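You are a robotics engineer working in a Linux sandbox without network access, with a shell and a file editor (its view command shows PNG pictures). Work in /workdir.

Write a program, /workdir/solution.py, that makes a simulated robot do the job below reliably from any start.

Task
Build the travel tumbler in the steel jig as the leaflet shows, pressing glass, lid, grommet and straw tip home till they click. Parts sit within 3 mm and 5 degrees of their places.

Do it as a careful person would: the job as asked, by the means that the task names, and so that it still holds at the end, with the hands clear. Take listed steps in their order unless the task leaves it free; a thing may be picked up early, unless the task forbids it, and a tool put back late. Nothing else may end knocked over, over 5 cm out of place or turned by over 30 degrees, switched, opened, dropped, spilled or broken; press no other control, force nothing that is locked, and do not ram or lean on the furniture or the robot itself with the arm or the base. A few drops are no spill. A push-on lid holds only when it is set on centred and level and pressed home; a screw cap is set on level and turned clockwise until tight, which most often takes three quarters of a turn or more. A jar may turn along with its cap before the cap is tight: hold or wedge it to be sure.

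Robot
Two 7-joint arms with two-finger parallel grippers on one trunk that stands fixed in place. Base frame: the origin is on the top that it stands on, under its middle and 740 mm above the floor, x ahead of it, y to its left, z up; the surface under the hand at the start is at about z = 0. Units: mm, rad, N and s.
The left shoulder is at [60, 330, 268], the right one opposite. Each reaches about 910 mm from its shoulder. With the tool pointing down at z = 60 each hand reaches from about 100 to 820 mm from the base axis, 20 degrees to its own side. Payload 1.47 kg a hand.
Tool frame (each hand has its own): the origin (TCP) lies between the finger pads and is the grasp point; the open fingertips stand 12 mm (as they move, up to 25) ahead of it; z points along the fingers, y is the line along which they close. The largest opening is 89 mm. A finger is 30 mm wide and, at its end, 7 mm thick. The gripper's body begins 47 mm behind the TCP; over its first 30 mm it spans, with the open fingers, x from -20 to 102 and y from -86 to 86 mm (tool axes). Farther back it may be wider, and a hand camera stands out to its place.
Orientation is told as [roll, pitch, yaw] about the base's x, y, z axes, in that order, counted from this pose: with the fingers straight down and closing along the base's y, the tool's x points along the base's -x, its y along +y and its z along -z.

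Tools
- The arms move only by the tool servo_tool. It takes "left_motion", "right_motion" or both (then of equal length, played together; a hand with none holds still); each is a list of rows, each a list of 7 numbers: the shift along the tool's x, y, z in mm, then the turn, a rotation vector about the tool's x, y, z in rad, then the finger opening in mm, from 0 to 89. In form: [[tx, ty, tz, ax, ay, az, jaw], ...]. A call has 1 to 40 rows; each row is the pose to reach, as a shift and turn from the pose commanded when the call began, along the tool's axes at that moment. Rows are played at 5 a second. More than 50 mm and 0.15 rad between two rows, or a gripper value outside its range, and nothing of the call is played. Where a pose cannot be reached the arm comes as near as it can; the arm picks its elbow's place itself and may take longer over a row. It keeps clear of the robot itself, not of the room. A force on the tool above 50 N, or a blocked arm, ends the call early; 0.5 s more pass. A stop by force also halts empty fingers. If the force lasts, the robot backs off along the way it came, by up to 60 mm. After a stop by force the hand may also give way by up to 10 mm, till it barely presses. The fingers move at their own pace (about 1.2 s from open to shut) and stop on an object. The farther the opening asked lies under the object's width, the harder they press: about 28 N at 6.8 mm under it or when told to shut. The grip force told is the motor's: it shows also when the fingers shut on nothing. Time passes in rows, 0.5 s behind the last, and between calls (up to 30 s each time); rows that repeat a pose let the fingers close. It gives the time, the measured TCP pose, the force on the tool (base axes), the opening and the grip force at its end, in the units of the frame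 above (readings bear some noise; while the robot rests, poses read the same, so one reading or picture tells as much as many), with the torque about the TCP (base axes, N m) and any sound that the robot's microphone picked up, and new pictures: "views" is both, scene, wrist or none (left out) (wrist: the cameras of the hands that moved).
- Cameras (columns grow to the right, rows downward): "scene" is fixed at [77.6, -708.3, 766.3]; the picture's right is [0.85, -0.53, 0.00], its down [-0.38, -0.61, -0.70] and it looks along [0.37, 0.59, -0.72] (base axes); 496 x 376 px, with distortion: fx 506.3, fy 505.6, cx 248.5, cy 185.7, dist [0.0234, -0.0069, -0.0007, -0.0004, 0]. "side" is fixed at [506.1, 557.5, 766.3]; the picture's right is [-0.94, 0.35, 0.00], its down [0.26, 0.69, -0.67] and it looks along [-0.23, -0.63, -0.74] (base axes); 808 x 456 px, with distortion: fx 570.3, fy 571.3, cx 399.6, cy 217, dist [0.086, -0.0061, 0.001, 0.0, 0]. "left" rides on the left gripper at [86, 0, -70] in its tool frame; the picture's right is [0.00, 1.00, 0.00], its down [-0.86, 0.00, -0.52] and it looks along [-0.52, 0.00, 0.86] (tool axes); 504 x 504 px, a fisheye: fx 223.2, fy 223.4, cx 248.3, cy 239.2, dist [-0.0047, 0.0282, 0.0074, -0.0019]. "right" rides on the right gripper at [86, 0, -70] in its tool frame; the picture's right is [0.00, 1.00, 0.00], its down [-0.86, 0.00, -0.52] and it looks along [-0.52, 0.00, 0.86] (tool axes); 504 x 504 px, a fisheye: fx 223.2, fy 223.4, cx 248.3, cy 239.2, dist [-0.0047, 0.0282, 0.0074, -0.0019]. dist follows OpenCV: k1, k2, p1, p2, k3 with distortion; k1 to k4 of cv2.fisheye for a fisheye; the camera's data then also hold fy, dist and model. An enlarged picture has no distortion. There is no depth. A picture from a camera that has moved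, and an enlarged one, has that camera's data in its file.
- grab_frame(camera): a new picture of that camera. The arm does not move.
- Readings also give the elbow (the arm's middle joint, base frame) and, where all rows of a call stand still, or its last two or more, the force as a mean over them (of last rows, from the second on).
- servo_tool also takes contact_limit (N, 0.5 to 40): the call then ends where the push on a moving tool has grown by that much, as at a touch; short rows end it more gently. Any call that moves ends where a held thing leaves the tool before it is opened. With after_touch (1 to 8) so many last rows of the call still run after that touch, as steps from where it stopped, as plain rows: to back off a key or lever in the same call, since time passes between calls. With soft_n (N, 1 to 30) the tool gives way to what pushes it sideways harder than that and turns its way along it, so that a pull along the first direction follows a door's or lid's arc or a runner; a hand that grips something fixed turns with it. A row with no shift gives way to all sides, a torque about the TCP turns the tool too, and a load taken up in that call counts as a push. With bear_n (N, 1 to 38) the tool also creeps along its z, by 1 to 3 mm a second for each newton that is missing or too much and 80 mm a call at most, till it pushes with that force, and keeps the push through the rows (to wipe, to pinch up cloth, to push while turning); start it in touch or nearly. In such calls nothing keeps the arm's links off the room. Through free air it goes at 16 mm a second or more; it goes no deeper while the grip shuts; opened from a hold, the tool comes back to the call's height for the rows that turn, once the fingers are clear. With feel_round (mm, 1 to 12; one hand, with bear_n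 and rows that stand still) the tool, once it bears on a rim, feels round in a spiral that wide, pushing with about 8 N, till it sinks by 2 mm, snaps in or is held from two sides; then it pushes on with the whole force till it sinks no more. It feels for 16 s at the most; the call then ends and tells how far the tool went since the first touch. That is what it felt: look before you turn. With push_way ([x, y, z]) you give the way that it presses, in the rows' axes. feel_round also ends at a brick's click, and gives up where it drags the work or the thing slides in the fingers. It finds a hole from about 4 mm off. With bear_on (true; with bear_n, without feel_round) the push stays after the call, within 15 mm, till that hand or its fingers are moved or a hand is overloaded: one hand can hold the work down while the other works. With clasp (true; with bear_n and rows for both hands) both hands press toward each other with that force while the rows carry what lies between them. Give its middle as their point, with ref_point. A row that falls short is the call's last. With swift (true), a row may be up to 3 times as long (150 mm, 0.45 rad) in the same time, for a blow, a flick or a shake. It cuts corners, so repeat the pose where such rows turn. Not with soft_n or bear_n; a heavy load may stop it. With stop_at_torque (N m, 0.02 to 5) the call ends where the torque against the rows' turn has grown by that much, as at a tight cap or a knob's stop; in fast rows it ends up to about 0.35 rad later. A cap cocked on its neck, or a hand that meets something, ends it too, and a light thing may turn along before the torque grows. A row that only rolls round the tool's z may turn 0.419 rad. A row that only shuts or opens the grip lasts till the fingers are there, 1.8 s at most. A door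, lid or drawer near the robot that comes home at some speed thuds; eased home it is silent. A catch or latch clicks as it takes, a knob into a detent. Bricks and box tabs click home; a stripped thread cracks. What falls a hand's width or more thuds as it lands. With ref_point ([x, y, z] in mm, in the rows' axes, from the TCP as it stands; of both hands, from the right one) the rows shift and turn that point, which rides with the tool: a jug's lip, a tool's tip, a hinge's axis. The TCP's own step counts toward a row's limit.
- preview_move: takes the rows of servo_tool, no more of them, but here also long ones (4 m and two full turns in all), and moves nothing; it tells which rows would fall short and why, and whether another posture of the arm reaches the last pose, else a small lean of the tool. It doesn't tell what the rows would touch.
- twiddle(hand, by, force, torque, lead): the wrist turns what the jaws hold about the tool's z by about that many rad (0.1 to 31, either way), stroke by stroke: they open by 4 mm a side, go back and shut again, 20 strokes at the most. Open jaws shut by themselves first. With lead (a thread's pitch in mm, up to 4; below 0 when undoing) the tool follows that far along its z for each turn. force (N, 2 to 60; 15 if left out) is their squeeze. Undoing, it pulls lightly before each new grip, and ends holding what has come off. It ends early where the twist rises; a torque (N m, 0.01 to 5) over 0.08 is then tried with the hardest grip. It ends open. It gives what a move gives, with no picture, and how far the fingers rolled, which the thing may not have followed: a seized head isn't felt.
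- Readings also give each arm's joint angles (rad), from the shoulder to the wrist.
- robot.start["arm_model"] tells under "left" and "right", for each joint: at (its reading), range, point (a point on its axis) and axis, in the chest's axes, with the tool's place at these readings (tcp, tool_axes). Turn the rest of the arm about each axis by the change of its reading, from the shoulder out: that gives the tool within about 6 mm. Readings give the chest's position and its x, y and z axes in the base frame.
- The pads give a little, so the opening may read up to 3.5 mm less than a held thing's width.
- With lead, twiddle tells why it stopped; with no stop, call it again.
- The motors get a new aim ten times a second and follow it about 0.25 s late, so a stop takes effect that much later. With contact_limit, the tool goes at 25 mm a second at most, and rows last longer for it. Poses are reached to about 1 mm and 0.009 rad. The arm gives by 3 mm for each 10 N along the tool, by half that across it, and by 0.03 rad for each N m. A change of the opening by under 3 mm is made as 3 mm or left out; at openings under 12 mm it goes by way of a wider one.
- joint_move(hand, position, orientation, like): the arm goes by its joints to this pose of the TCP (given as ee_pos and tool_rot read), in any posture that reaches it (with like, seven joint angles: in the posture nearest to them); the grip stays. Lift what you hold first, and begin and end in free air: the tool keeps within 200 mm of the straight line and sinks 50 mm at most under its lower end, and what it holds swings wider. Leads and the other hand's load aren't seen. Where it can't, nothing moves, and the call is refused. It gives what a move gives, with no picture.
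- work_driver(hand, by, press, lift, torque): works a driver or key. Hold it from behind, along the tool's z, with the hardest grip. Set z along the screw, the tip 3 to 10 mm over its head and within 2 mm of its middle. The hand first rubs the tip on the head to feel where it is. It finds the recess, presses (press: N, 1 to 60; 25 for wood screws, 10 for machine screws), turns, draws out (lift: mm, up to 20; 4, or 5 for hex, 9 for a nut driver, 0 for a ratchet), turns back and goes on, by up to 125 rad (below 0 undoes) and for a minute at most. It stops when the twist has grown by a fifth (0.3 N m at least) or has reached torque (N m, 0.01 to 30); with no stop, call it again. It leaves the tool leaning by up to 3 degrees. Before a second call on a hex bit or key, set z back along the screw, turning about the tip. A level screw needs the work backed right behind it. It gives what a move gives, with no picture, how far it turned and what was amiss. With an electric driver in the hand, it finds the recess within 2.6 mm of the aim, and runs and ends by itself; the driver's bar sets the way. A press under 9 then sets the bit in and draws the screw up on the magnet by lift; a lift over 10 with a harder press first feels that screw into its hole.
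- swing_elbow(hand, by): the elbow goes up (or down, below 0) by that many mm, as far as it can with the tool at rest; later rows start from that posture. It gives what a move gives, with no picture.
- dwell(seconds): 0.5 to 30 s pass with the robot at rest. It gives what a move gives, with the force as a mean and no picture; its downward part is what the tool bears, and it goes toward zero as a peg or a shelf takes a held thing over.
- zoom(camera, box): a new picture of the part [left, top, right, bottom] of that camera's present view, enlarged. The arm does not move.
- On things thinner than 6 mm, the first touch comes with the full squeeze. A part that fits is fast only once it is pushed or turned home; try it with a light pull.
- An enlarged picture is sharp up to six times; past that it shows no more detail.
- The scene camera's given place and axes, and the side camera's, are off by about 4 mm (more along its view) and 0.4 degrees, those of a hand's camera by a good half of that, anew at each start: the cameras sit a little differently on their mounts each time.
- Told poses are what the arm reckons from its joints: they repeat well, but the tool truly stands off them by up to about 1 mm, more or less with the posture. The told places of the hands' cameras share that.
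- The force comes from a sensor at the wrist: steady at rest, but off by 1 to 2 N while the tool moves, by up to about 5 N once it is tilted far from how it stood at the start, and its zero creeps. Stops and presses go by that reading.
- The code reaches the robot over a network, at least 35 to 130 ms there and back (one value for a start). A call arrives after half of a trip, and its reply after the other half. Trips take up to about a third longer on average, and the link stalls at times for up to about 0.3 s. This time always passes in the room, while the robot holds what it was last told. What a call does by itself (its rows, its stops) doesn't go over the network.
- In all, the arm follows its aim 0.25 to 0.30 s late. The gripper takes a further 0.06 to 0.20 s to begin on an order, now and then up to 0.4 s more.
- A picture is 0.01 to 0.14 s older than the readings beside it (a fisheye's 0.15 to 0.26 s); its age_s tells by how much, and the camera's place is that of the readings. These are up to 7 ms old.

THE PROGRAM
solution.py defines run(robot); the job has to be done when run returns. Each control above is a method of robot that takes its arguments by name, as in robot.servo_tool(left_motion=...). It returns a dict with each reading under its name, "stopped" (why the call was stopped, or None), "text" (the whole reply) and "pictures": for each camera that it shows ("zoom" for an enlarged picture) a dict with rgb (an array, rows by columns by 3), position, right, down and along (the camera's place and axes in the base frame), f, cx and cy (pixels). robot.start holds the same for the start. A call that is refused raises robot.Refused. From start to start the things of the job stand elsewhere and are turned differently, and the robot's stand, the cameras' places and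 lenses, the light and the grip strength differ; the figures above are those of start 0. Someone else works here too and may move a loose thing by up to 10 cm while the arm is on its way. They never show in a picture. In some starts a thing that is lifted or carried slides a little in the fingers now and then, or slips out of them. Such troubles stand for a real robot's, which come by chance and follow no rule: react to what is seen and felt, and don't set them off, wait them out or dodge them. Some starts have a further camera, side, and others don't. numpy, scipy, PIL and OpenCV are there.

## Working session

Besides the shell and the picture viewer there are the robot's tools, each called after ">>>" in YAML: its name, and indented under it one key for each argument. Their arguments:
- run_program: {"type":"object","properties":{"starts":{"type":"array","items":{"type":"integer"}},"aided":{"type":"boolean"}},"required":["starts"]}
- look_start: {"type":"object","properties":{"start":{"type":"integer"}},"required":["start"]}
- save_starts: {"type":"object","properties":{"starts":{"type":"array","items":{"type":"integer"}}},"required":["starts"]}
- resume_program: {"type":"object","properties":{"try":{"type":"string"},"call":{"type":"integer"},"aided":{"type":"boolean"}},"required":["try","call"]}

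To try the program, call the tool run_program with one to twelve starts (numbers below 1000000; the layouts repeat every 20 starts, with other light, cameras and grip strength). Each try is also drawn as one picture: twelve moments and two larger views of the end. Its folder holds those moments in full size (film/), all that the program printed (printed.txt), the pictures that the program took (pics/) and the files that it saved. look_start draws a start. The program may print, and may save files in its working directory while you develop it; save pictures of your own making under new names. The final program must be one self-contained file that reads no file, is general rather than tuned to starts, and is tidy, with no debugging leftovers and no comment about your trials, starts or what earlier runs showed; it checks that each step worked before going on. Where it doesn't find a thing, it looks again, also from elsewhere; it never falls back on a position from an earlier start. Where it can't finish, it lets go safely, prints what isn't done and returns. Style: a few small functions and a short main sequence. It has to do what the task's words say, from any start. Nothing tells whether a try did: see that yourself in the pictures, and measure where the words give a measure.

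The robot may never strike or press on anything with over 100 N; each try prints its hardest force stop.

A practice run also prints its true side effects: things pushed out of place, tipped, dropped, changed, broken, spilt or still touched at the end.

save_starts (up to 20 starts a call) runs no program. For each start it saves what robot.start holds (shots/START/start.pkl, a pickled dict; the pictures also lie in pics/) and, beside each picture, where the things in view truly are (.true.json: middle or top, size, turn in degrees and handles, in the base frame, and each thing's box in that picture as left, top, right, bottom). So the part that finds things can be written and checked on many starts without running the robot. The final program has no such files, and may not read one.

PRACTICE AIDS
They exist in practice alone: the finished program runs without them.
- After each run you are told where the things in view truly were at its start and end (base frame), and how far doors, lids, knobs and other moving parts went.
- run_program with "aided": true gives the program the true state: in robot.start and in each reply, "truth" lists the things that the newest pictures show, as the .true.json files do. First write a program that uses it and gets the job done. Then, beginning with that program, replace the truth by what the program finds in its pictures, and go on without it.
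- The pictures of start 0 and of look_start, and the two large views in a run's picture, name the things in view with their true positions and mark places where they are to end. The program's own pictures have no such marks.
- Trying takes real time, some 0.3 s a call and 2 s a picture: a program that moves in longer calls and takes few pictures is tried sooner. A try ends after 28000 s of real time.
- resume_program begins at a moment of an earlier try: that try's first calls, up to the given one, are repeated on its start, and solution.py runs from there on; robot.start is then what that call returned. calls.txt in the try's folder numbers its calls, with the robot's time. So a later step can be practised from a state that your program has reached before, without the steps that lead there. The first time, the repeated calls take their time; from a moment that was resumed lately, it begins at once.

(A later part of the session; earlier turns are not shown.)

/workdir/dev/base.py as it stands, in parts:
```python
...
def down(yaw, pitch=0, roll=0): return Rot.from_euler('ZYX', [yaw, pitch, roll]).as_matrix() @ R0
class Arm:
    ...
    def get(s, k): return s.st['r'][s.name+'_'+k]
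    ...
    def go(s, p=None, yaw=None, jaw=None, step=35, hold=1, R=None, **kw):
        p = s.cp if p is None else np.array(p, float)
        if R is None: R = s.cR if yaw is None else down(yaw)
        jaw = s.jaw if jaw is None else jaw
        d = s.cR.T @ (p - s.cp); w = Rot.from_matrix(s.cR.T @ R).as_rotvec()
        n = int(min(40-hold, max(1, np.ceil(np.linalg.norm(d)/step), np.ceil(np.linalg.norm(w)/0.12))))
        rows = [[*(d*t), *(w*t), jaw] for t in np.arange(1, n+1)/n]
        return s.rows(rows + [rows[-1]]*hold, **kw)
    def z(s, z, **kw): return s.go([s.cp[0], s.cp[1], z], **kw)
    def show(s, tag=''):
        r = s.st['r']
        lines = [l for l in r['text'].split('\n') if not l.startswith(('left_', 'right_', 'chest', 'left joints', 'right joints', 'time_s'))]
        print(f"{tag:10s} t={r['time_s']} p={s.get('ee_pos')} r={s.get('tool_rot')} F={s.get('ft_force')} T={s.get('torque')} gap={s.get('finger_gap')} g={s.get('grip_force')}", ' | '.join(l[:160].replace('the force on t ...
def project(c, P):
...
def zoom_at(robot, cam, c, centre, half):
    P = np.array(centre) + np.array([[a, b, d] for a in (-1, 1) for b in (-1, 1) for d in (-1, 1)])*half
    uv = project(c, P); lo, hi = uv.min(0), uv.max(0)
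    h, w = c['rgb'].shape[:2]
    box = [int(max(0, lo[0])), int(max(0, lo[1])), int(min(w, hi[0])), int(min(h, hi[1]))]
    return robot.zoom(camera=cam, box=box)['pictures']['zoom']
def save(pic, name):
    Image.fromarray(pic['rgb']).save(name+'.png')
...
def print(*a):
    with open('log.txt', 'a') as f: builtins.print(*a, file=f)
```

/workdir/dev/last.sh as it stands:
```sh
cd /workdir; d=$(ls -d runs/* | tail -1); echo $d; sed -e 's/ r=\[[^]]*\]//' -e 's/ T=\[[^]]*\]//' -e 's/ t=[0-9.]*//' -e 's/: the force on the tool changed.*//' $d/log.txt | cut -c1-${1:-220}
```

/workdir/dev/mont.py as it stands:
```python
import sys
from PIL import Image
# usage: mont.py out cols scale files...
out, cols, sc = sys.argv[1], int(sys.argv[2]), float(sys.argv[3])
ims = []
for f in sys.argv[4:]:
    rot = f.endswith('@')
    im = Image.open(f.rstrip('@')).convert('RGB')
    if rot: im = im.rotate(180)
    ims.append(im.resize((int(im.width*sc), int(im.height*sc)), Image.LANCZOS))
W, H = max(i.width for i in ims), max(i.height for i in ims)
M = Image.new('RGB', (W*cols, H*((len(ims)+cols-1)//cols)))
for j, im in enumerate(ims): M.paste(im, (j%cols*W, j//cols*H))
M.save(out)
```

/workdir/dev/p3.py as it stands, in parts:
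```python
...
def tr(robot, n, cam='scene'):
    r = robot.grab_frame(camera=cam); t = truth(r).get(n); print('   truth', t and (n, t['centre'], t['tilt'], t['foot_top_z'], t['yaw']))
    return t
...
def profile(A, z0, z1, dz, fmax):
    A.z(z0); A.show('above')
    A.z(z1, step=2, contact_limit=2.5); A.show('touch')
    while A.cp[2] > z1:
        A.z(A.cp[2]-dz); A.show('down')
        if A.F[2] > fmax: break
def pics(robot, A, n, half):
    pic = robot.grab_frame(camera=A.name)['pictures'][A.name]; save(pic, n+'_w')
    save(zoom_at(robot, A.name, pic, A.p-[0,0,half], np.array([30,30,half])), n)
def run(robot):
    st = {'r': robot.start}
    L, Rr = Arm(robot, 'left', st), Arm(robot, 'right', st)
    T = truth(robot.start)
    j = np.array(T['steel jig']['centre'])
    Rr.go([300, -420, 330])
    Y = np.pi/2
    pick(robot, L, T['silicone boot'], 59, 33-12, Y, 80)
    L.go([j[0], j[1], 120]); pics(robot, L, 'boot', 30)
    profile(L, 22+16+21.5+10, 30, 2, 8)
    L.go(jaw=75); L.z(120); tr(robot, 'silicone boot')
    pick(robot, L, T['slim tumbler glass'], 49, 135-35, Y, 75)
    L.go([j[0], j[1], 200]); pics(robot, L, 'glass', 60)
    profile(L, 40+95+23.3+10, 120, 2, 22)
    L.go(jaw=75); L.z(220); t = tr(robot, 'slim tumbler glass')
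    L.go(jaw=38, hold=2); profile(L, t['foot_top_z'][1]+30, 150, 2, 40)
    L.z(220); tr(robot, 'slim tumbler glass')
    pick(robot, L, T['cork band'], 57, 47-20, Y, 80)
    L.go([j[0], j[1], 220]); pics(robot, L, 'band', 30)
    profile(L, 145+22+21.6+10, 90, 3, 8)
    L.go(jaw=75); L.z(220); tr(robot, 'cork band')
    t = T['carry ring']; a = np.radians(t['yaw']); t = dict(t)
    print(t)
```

View /workdir/tmp/a.png

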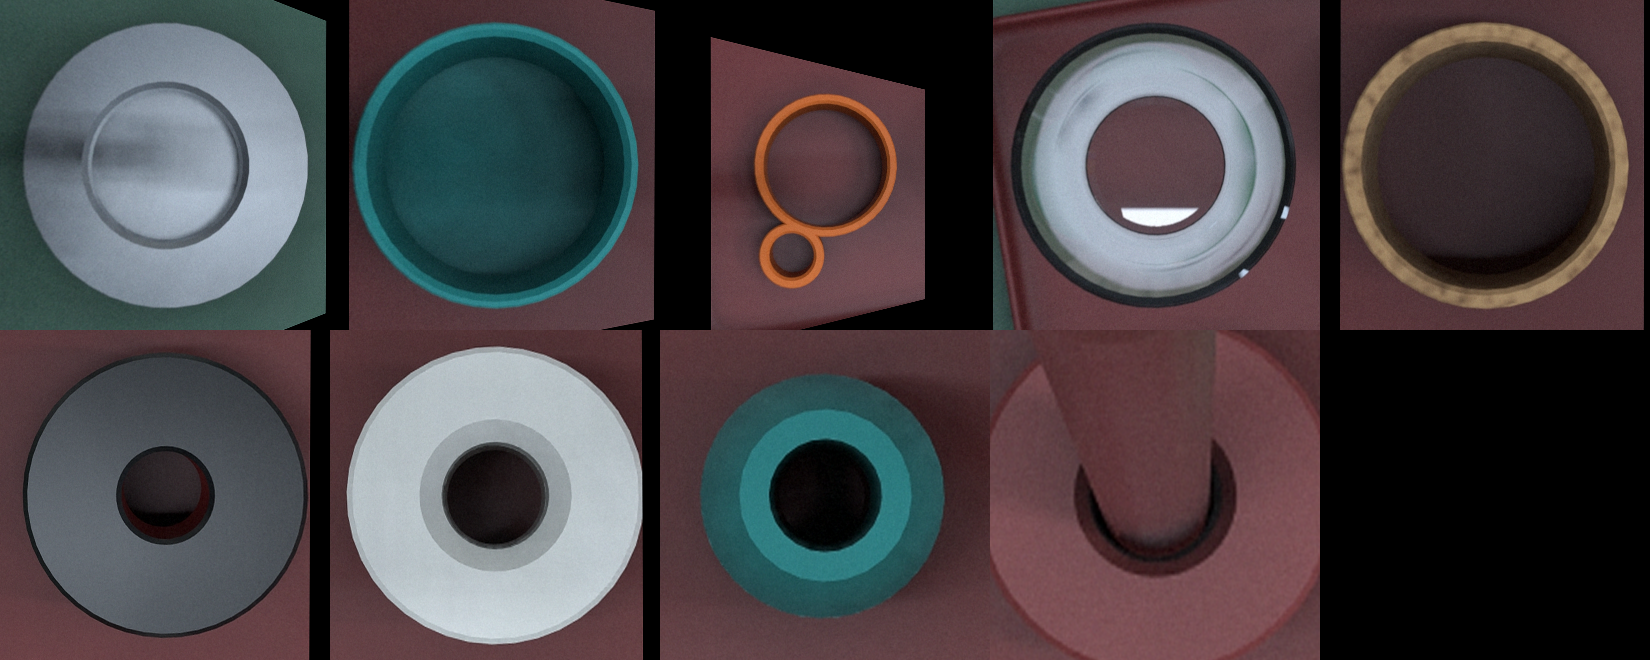

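```bash
cd /workdir
python3 - <<'EOF'
s=open('/workdir/dev/p3.py').read()
s=s[:s.index('def run')]+'''
def run(robot):
    st = {'r': robot.start}
    L, Rr = Arm(robot, 'left', st), Arm(robot, 'right', st)
    j = np.array([200.5, 73]); a = np.radians(151); u = np.array([np.cos(a), np.sin(a), 0])
    c = np.array([230, 335, 0]) - 11.5*u
    lean = np.radians(-9)
    R = down(a, lean)
    p = c + [0, 0, 5+4] - R[:, 2]*22
    L.z(260); L.go([p[0], p[1], 260], R=R, jaw=75)
    L.z(70); pics(robot, L, 'ring0', 30)
    L.z(p[2], step=3, contact_limit=3); L.show('at'); print(L.get('joint angles'))
    for g in (55, 52, 49, 46):
        L.go(jaw=g, hold=3); L.show('grip')
        pics(robot, L, f'ringg{g}', 20)
    L.go(jaw=70, hold=3); L.go(jaw=52, hold=3); L.show('grip')
    L.z(60, step=8); pics(robot, L, 'ring1', 20); L.show('lift'); L.z(220)
    R = down(np.radians(270), lean); p = np.array([*j, 146+4]) - R[:, 2]*22
    L.go([p[0], p[1], 220], R=R); pics(robot, L, 'ring2', 30)
    profile(L, p[2]+10, 125, 2, 5); pics(robot, L, 'ring3', 30)
    L.go(jaw=75); L.z(220); tr(robot, 'carry ring')
'''
open('/workdir/dev/p7.py','w').write(s)
EOF
cat dev/base.py dev/p7.py > solution.py
```

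```text
(no output)
```

>>> resume_program:
  try: "006_start1"
  call: 75
  aided: true

```text
start 1: the program ran to its end; ended at 159 s after 36 calls; force stops 0; side effects: none; picture: runs/010_start1/film.png
truly, at the start (base frame, mm): steel jig middle [200.0, 73.0, 11.0], turned 96.0 degrees; silicone boot middle [232.0, 242.0, 19.0], turned 91.0 degrees; cork band middle [342.0, 244.0, 26.0], turned 91.0 degrees; carry ring middle [230.0, 335.0, 11.0], turned 151.0 degrees; long steel straw middle [349.0, -251.0, 103.0], turned 91.0 degrees; slim tumbler glass middle [340.0, 338.0, 70.0], turned 91.0 degrees; tumbler lid middle [348.0, -159.0, 19.0], turned 91.0 degrees; straw grommet middle [238.0, -160.0, 15.0], turned 91.0 degrees; straw tip middle [239.0, -252.0, 21.0], turned 91.0 degrees; red lid tray middle [294.0, -207.0, 15.0], turned -89.0 degrees; tumbler leaflet middle [563.0, 52.0, 133.0], turned -91.0 degrees; tea towel middle [440.0, -499.0, 23.0], its own corners [[573.0, -412.0, 22.0], [556.0, -496.0, 1.0], [343.0, -536.0, 1.0], [464.0, -472.0, 45.0]], 24% lying open; red body tray middle [286.0, 290.0, 7.0], turned -89.0 degrees
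truly, at the end (base frame, mm): steel jig middle [200.0, 73.0, 11.0], turned 96.0 degrees; silicone boot middle [200.0, 72.0, 26.0], turned 93.0 degrees; cork band middle [201.0, 72.0, 95.0], turned 102.0 degrees; carry ring middle [230.0, 335.0, 11.0], turned 151.0 degrees; long steel straw middle [349.0, -251.0, 103.0], turned 91.0 degrees; slim tumbler glass middle [200.0, 72.0, 81.0], turned 92.0 degrees; tumbler lid middle [348.0, -159.0, 19.0], turned 91.0 degrees; straw grommet middle [238.0, -160.0, 15.0], turned 91.0 degrees; straw tip middle [239.0, -252.0, 21.0], turned 91.0 degrees; red body tray middle [286.0, 290.0, 7.0], turned -89.0 degrees; tea towel middle [440.0, -499.0, 23.0], its own corners [[573.0, -412.0, 22.0], [556.0, -496.0, 1.0], [343.0, -536.0, 1.0], [464.0, -472.0, 45.0]], 24% lying open; red lid tray middle [294.0, -207.0, 15.0], turned -89.0 degrees; tumbler leaflet middle [563.0, 52.0, 133.0], turned -91.0 degrees
```

```bash
bash /workdir/dev/last.sh; cd /workdir; d=$(ls -d runs/* | tail -1); python3 dev/mont.py tmp/a.png 6 0.55 $d/ring{0,g55,g46,1,2,3}.png@
```

```text
runs/010_start1
at         p=[242.2, 327.1, 31.1] F=[0.0, 0.2, 0.4] gap=74.8 g=0.0 
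[1.103, -1.328, -1.419, 3.005, -1.311, 1.489, 0.449]
grip       p=[242.2, 327.1, 31.1] F=[0.1, 0.1, 0.3] gap=55.7 g=0.5 
grip       p=[242.2, 327.1, 31.0] F=[-0.1, 0.2, 0.7] gap=51.5 g=0.8 
grip       p=[242.2, 327.1, 30.9] F=[0.3, 0.1, 0.3] gap=49.2 g=1.0 
grip       p=[242.2, 327.1, 30.9] F=[0.0, 0.2, 0.2] gap=46.5 g=1.0 
grip       p=[242.2, 327.1, 31.0] F=[0.0, 0.1, 0.3] gap=50.4 g=1.1 
lift       p=[242.0, 326.9, 59.9] F=[-0.1, 0.2, 0.1] gap=53.1 g=0.1 
above      p=[201.2, 76.7, 182.4] F=[0.0, 0.2, 0.6] gap=53.1 g=0.1 
touch      p=[201.0, 76.4, 138.6] F=[-0.6, 0.8, 1.3] gap=51.3 g=0.0 stopped in row 25 (left hand)
down       p=[201.1, 76.2, 138.3] F=[-0.8, 1.5, 4.2] gap=51.5 g=1.1 
down       p=[201.4, 75.8, 138.0] F=[-1.6, 3.3, 8.3] gap=52.0 g=2.8 
   truth ('carry ring', [230.0, 335.0, 11.0], 0, [5.0, 17.0], 151.0)
```

View /workdir/tmp/a.png

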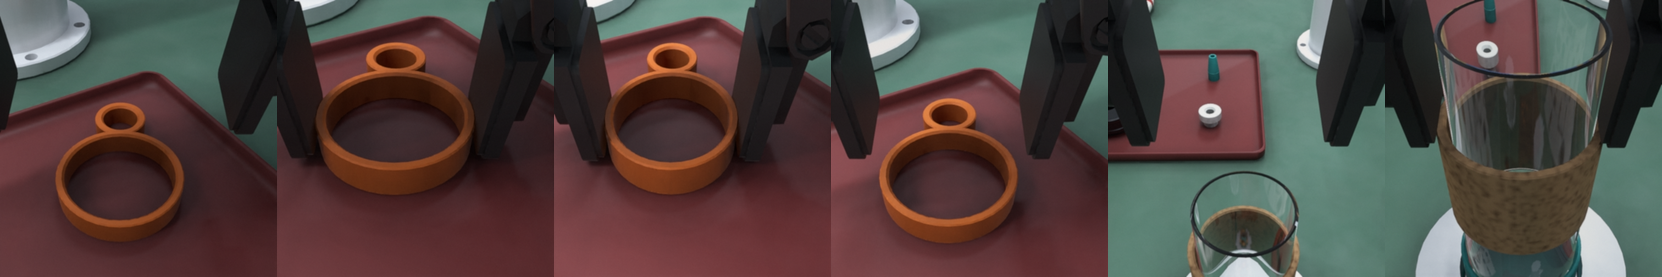

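```bash
cd /workdir && python3 - <<'EOF'
s=open('/workdir/dev/p3.py').read()
s=s[:s.index('def run')]+'''
def zp(robot, A, n, P):
    pic = robot.grab_frame(camera=A.name)['pictures'][A.name]
    z = zoom_at(robot, A.name, pic, P, np.array([42,42,8])); save(z, n); pickle.dump((z, A.p, A.R), open(n+'.pkl', 'wb'))
def run(robot):
    st = {'r': robot.start}
    L, Rr = Arm(robot, 'left', st), Arm(robot, 'right', st)
    j = np.array([200.5, 73, 0]); a = np.radians(151); u = np.array([np.cos(a), np.sin(a), 0])
    c = np.array([230, 335, 0]) - 11.5*u
    lean = np.radians(14); off = 46
    R = down(a, -lean)
    p = c + off*u + [0, 0, 5+5] - R[:, 2]*25
    L.z(260); L.go([p[0], p[1], 260], R=R, jaw=45); L.show('over')
    L.z(70); zp(robot, L, 'ring0', c+11*u+[0,0,11])
    L.z(p[2], step=3, contact_limit=3); L.show('at'); print(L.get('joint angles'))
    for g in (22, 18):
        L.go(jaw=g, hold=3); L.show('grip')
        zp(robot, L, f'ringg{g}', c+11*u+[0,0,11])
    rel = L.R.T @ (c+[0,0,5] - L.p)
    L.z(60, step=8); zp(robot, L, 'ring1', L.p+L.R@rel+11*u); L.show('lift'); L.z(220)
    R = down(np.radians(270), -lean); p = j + [0, 0, 146] - R@rel
    L.go([p[0], p[1], 220], R=R); zp(robot, L, 'ring2', L.p+L.R@rel); L.show('over')
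    profile(L, p[2]+10, 125, 2, 5); zp(robot, L, 'ring3', L.p+L.R@rel)
    L.go(jaw=45); L.z(220); tr(robot, 'carry ring')
'''
open('/workdir/dev/p7.py','w').write(s)
EOF
cat dev/base.py dev/p7.py > solution.py
```

```text
(no output)
```

>>> resume_program:
  try: "006_start1"
  call: 75
  aided: true

```text
start 1: the program ran to its end; ended at 147 s after 26 calls; force stops 0; side effects: none; picture: runs/011_start1/film.png
truly, at the start (base frame, mm): steel jig middle [200.0, 73.0, 11.0], turned 96.0 degrees; silicone boot middle [232.0, 242.0, 19.0], turned 91.0 degrees; cork band middle [342.0, 244.0, 26.0], turned 91.0 degrees; carry ring middle [230.0, 335.0, 11.0], turned 151.0 degrees; long steel straw middle [349.0, -251.0, 103.0], turned 91.0 degrees; slim tumbler glass middle [340.0, 338.0, 70.0], turned 91.0 degrees; tumbler lid middle [348.0, -159.0, 19.0], turned 91.0 degrees; straw grommet middle [238.0, -160.0, 15.0], turned 91.0 degrees; straw tip middle [239.0, -252.0, 21.0], turned 91.0 degrees; red lid tray middle [294.0, -207.0, 15.0], turned -89.0 degrees; tumbler leaflet middle [563.0, 52.0, 133.0], turned -91.0 degrees; tea towel middle [440.0, -499.0, 23.0], its own corners [[573.0, -412.0, 22.0], [556.0, -496.0, 1.0], [343.0, -536.0, 1.0], [464.0, -472.0, 45.0]], 24% lying open; red body tray middle [286.0, 290.0, 7.0], turned -89.0 degrees
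truly, at the end (base frame, mm): steel jig middle [200.0, 73.0, 11.0], turned 96.0 degrees; silicone boot middle [200.0, 72.0, 26.0], turned 92.0 degrees; cork band middle [201.0, 73.0, 95.0], turned 91.0 degrees; carry ring middle [207.0, 257.0, 16.0], turned 175.0 degrees; long steel straw middle [349.0, -251.0, 103.0], turned 91.0 degrees; slim tumbler glass middle [200.0, 72.0, 81.0], turned 91.0 degrees; tumbler lid middle [348.0, -159.0, 19.0], turned 91.0 degrees; straw grommet middle [238.0, -160.0, 15.0], turned 91.0 degrees; straw tip middle [239.0, -252.0, 21.0], turned 91.0 degrees; red lid tray middle [294.0, -207.0, 15.0], turned -89.0 degrees; red body tray middle [286.0, 290.0, 7.0], turned -89.0 degrees; tea towel middle [440.0, -499.0, 23.0], its own corners [[573.0, -412.0, 22.0], [556.0, -496.0, 1.0], [343.0, -536.0, 1.0], [464.0, -472.0, 45.0]], 24% lying open; tumbler leaflet middle [563.0, 52.0, 133.0], turned -91.0 degrees
```

```bash
bash /workdir/dev/last.sh; cd /workdir; d=$(ls -d runs/* | tail -1); python3 dev/mont.py tmp/a.png 6 0.55 $d/ring{0,g22,g18,1,2,3}.png@
```

```text
runs/011_start1
over       p=[203.7, 348.8, 258.3] F=[0.0, 0.1, 0.2] gap=44.9 g=0.0 
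at         p=[204.3, 347.6, 34.2] F=[0.0, 0.1, 0.5] gap=44.9 g=0.2 
[0.969, -1.482, -1.4, 3.068, -1.295, 1.716, 0.393]
grip       p=[204.4, 347.6, 34.3] F=[0.1, 0.2, 0.8] gap=22.3 g=0.6 
grip       p=[204.4, 347.6, 34.4] F=[0.0, 0.0, 0.8] gap=17.9 g=1.8 
lift       p=[204.4, 347.6, 59.6] F=[0.0, 0.1, 0.2] gap=17.7 g=1.4 
over       p=[202.3, 33.2, 221.0] F=[0.1, 0.4, 0.3] gap=17.2 g=0.1 heard: thud
above      p=[203.3, 33.9, 186.3] F=[0.2, 0.1, 0.4] gap=17.2 g=0.1 
touch      p=[202.7, 32.8, 125.0] F=[0.1, -0.1, 0.4] gap=17.2 g=0.0 
   truth ('carry ring', [207.0, 257.0, 16.0], 173, [5.0, 27.0], 175.0)
```

View /workdir/tmp/a.png

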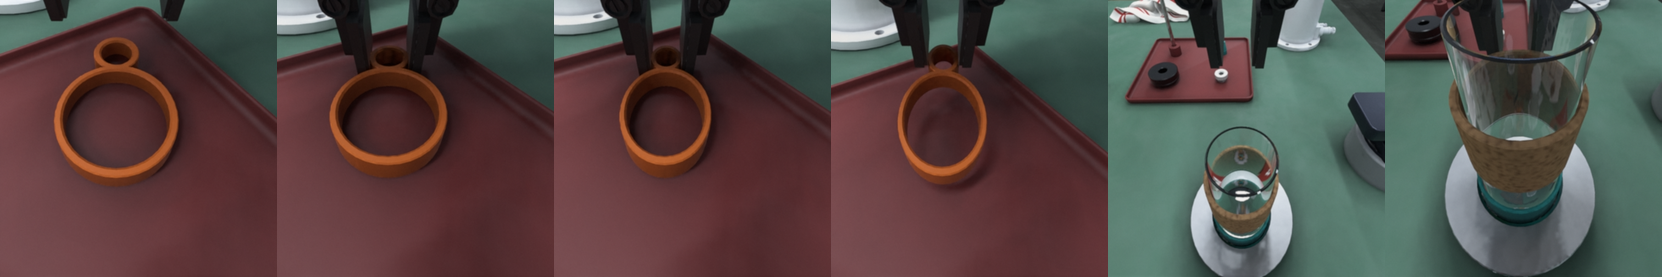

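```bash
cd /workdir && python3 - <<'EOF'
s=open('/workdir/dev/p7.py').read()
s=s[:s.index('def run')]+'''
def run(robot):
    st = {'r': robot.start}
    L, Rr = Arm(robot, 'left', st), Arm(robot, 'right', st)
    j = np.array([200.5, 72.7, 0]); a = np.radians(151); u = np.array([np.cos(a), np.sin(a), 0])
    c = np.array([230, 335, 0]) - 11.5*u
    R = down(a-np.pi/2)
    p = c - 24.2*u + [0, 0, 17-6+25.2]
    L.z(260); L.go([p[0], p[1], 260], R=R, jaw=24); L.show('over')
    L.z(70); zp(robot, L, 'ring0', c+11*u+[0,0,11])
    L.z(p[2], step=3, contact_limit=3); L.show('at'); print(L.get('joint angles'))
    L.go(jaw=0, hold=3); L.show('grip')
    zp(robot, L, f'ringg', c+11*u+[0,0,11])
    rel = L.R.T @ (c+[0,0,5] - L.p)
    L.z(60, step=8); zp(robot, L, 'ring1', L.p+L.R@rel+11*u); L.show('lift'); L.z(220)
    R = down(np.radians(180)); p = j + [0, 0, 146] - R@rel
    L.go([p[0], p[1], 220], R=R); zp(robot, L, 'ring2', L.p+L.R@rel); L.show('over')
    profile(L, p[2]+10, 160, 1.5, 3); zp(robot, L, 'ring3', L.p+L.R@rel)
    L.z(L.cp[2]+1.5); L.go(jaw=24); L.show('open'); L.z(220); tr(robot, 'carry ring'); zp(robot, L, 'ring4', j+[0,0,125])
'''
open('/workdir/dev/p7.py','w').write(s)
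EOF
cat dev/base.py dev/p7.py > solution.py
```

```text
(no output)
```

>>> resume_program:
  try: "006_start1"
  call: 75
  aided: true

```text
start 1: the program ran to its end; ended at 143 s after 28 calls; force stops 0; side effects: none; picture: runs/012_start1/film.png
truly, at the start (base frame, mm): steel jig middle [200.0, 73.0, 11.0], turned 96.0 degrees; silicone boot middle [232.0, 242.0, 19.0], turned 91.0 degrees; cork band middle [342.0, 244.0, 26.0], turned 91.0 degrees; carry ring middle [230.0, 335.0, 11.0], turned 151.0 degrees; long steel straw middle [349.0, -251.0, 103.0], turned 91.0 degrees; slim tumbler glass middle [340.0, 338.0, 70.0], turned 91.0 degrees; tumbler lid middle [348.0, -159.0, 19.0], turned 91.0 degrees; straw grommet middle [238.0, -160.0, 15.0], turned 91.0 degrees; straw tip middle [239.0, -252.0, 21.0], turned 91.0 degrees; red lid tray middle [294.0, -207.0, 15.0], turned -89.0 degrees; tumbler leaflet middle [563.0, 52.0, 133.0], turned -91.0 degrees; tea towel middle [440.0, -499.0, 23.0], its own corners [[573.0, -412.0, 22.0], [556.0, -496.0, 1.0], [343.0, -536.0, 1.0], [464.0, -472.0, 45.0]], 24% lying open; red body tray middle [286.0, 290.0, 7.0], turned -89.0 degrees
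truly, at the end (base frame, mm): steel jig middle [200.0, 73.0, 11.0], turned 96.0 degrees; silicone boot middle [200.0, 72.0, 26.0], turned 92.0 degrees; cork band middle [201.0, 73.0, 95.0], turned 91.0 degrees; carry ring middle [201.0, 60.0, 140.0], turned -90.0 degrees; long steel straw middle [349.0, -251.0, 103.0], turned 91.0 degrees; slim tumbler glass middle [200.0, 72.0, 81.0], turned 91.0 degrees; tumbler lid middle [348.0, -159.0, 19.0], turned 91.0 degrees; straw grommet middle [238.0, -160.0, 15.0], turned 91.0 degrees; straw tip middle [239.0, -252.0, 21.0], turned 91.0 degrees; red body tray middle [286.0, 290.0, 7.0], turned -89.0 degrees; tea towel middle [440.0, -499.0, 23.0], its own corners [[573.0, -412.0, 22.0], [556.0, -496.0, 1.0], [343.0, -536.0, 1.0], [464.0, -472.0, 45.0]], 24% lying open; tumbler leaflet middle [563.0, 52.0, 133.0], turned -91.0 degrees; red lid tray middle [294.0, -207.0, 15.0], turned -89.0 degrees
```

```bash
bash /workdir/dev/last.sh; cd /workdir; d=$(ls -d runs/* | tail -1); python3 dev/mont.py tmp/a.png 6 0.55 $d/ring{0,g,1,2,3,4}.png@
```

```text
runs/012_start1
over       p=[260.3, 318.1, 258.6] F=[0.1, 0.1, 0.1] gap=23.9 g=0.0 
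at         p=[260.7, 316.9, 35.7] F=[0.3, 0.2, 0.3] gap=23.9 g=0.0 
[1.007, -1.669, -1.506, 3.06, -1.511, 1.667, -1.148]
grip       p=[260.7, 316.8, 35.7] F=[0.3, 0.2, 0.4] gap=8.5 g=27.8 
lift       p=[260.1, 316.6, 60.0] F=[0.1, 0.0, 0.1] gap=8.5 g=27.7 
over       p=[202.2, 96.8, 220.8] F=[0.2, 0.2, -0.1] gap=8.5 g=28.1 
above      p=[202.2, 97.0, 187.5] F=[0.1, 0.0, 0.2] gap=8.5 g=27.9 
touch      p=[202.0, 97.0, 175.3] F=[0.2, 0.2, 0.6] gap=8.5 g=28.2 stopped in row 8 (left hand): touch
down       p=[202.1, 97.0, 175.2] F=[-0.3, 0.6, 2.7] gap=8.5 g=27.3 
down       p=[202.1, 96.8, 175.1] F=[-1.3, 2.5, 7.4] gap=8.5 g=27.4 
open       p=[202.0, 96.6, 174.2] F=[0.1, 0.0, 0.0] gap=23.7 g=0.0 
   truth ('carry ring', [201.0, 60.0, 140.0], 14, [124.0, 157.0], -90.0)
```

View /workdir/tmp/a.png

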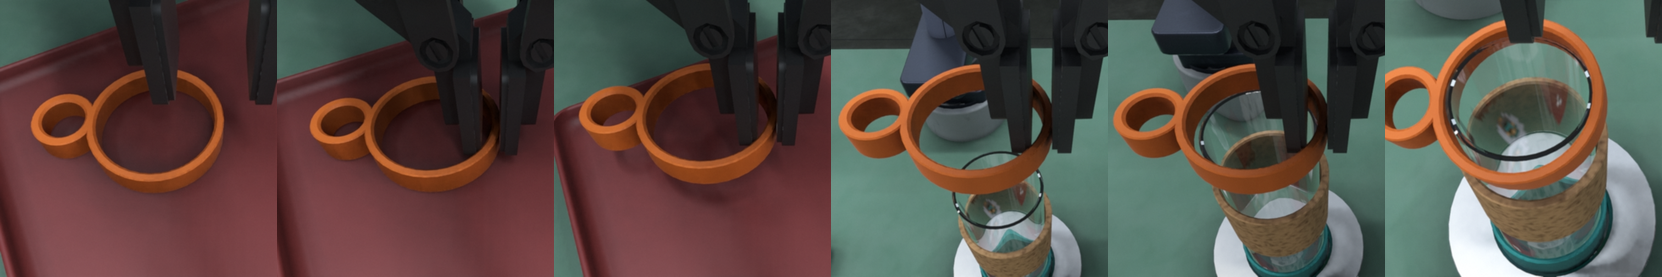

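```bash
cd /workdir
cat > dev/col.py <<'EOF'
exec(open('/workdir/dev/base.py').read().split('import builtins')[0])
import json, glob
from collections import defaultdict
S = defaultdict(list); Wb=[]
for i in range(20):
    s = pickle.load(open(f'/workdir/shots/{i}/start.pkl', 'rb'))
    th = {t['name'].split()[-1] if 'tray' not in t['name'] else t['name']: t for f in glob.glob(f'/workdir/shots/{i}/pics/*.true.json') for t in json.load(open(f))['things']}
    for cam, names in (('left', ['boot','band','ring','jig','red body tray','mat']), ('right', ['lid','grommet','tip','jig','red lid tray','mat'])):
        c = s['pictures'][cam]; im = c['rgb'].astype(float)
        w = np.median(im[420:470, 170:330].reshape(-1, 3), 0); Wb.append(w)
        for n in names:
            t = th['jig' if n == 'mat' else n]; x = np.array(t['centre'], float); x[2] = 0 if n == 'mat' else 5 if 'tray' in n else t['foot_top_z'][1]
            if n == 'ring': a = np.radians(t['yaw']); x[:2] -= 11.5*np.array([np.cos(a), np.sin(a)])
            r = dict(boot=27, band=27, ring=26.5, jig=44, lid=18, grommet=9, tip=5, mat=75).get(n, 12)
            if n == 'tip': x[2] -= 12; r = 2
            a = np.linspace(0, 6.28, 40); uv = project(c, x+np.stack([np.cos(a), np.sin(a), 0*a], 1)*r).round().astype(int)
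            if np.linalg.norm(uv-252, axis=1).max() > 245 or uv.min() < 0: continue
            v = im[uv[:, 1], uv[:, 0]]
            if n in ('ring', 'band'): v = v[np.argsort(v[:, 1])[-20:]]
            S[n.split()[-1]].append((np.median(v, 0), w))
Wb = np.array(Wb); print('white', Wb.min(0), Wb.max(0), (Wb[:,0]/Wb[:,1]).min(), (Wb[:,0]/Wb[:,1]).max(), (Wb[:,2]/Wb[:,1]).min(), (Wb[:,2]/Wb[:,1]).max())
for n, v in S.items():
    v = np.array(v)
    for tag, q in (('raw', v[:, 0]), ('wb', v[:, 0]/v[:, 1]*v[:, 1].mean(1, keepdims=True))):
        f = np.stack([np.log(q[:, 0]/q[:, 1]), np.log(q[:, 2]/q[:, 1]), np.log(q.mean(1)/v[:, 1].mean(1))], 1)
        print(f'{n:8s}{tag:4s}', len(v), 'mean', f.mean(0), 'min', f.min(0), 'max', f.max(0))
EOF
python3 dev/col.py
```

```text
white [75. 83. 87.] [160. 170. 177.] 0.8802816901408451 1.0 0.9924242424242424 1.1346153846153846
boot    raw  18 mean [-0.76  0.02 -0.67] min [-1.35 -0.04 -1.03] max [-0.22  0.1  -0.37]
boot    wb   18 mean [-0.69 -0.02 -0.68] min [-1.27 -0.05 -1.03] max [-0.16 -0.   -0.38]
band    raw  20 mean [ 0.24 -0.23 -0.25] min [ 0.17 -0.3  -0.51] max [ 0.37 -0.17  0.07]
band    wb   20 mean [ 0.31 -0.28 -0.24] min [ 0.25 -0.33 -0.5 ] max [ 0.43 -0.23  0.07]
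ring    raw  18 mean [ 0.58 -0.4  -0.36] min [ 0.49 -0.51 -0.61] max [ 0.69 -0.24  0.01]
ring    wb   18 mean [ 0.64 -0.45 -0.34] min [ 0.57 -0.57 -0.61] max [ 0.72 -0.3   0.03]
jig     raw  37 mean [-0.04  0.05  0.3 ] min [-0.1  -0.01 -0.3 ] max [0.02 0.16 0.86]
jig     wb   37 mean [0.02 0.   0.3 ] min [-0.01 -0.07 -0.3 ] max [0.1  0.04 0.86]
tray    raw  40 mean [ 0.58  0.04 -0.61] min [ 0.38 -0.04 -0.9 ] max [ 0.73  0.14 -0.17]
tray    wb   40 mean [ 0.64 -0.   -0.59] min [ 0.46 -0.05 -0.86] max [ 0.82  0.03 -0.15]
mat     raw  36 mean [-0.31 -0.1  -0.42] min [-0.38 -0.18 -0.76] max [-0.22 -0.03 -0.15]
mat     wb   36 mean [-0.24 -0.15 -0.42] min [-0.28 -0.18 -0.77] max [-0.2  -0.12 -0.15]
lid     raw  20 mean [-0.05  0.08 -1.02] min [-0.14  0.   -1.54] max [ 0.06  0.17 -0.16]
lid     wb   20 mean [ 0.01  0.03 -1.02] min [-0.03 -0.02 -1.54] max [ 0.09  0.08 -0.16]
grommet raw  20 mean [0.   0.01 0.38] min [-0.06 -0.04 -0.02] max [0.14 0.1  0.68]
grommet wb   20 mean [ 0.06 -0.04  0.39] min [ 0.03 -0.05 -0.02] max [ 0.14 -0.02  0.68]
tip     raw  20 mean [-0.74  0.02 -0.62] min [-1.68 -0.04 -0.99] max [-0.05  0.13 -0.35]
tip     wb   20 mean [-0.67 -0.03 -0.64] min [-1.58 -0.07 -1.  ] max [-0.05  0.01 -0.36]
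```

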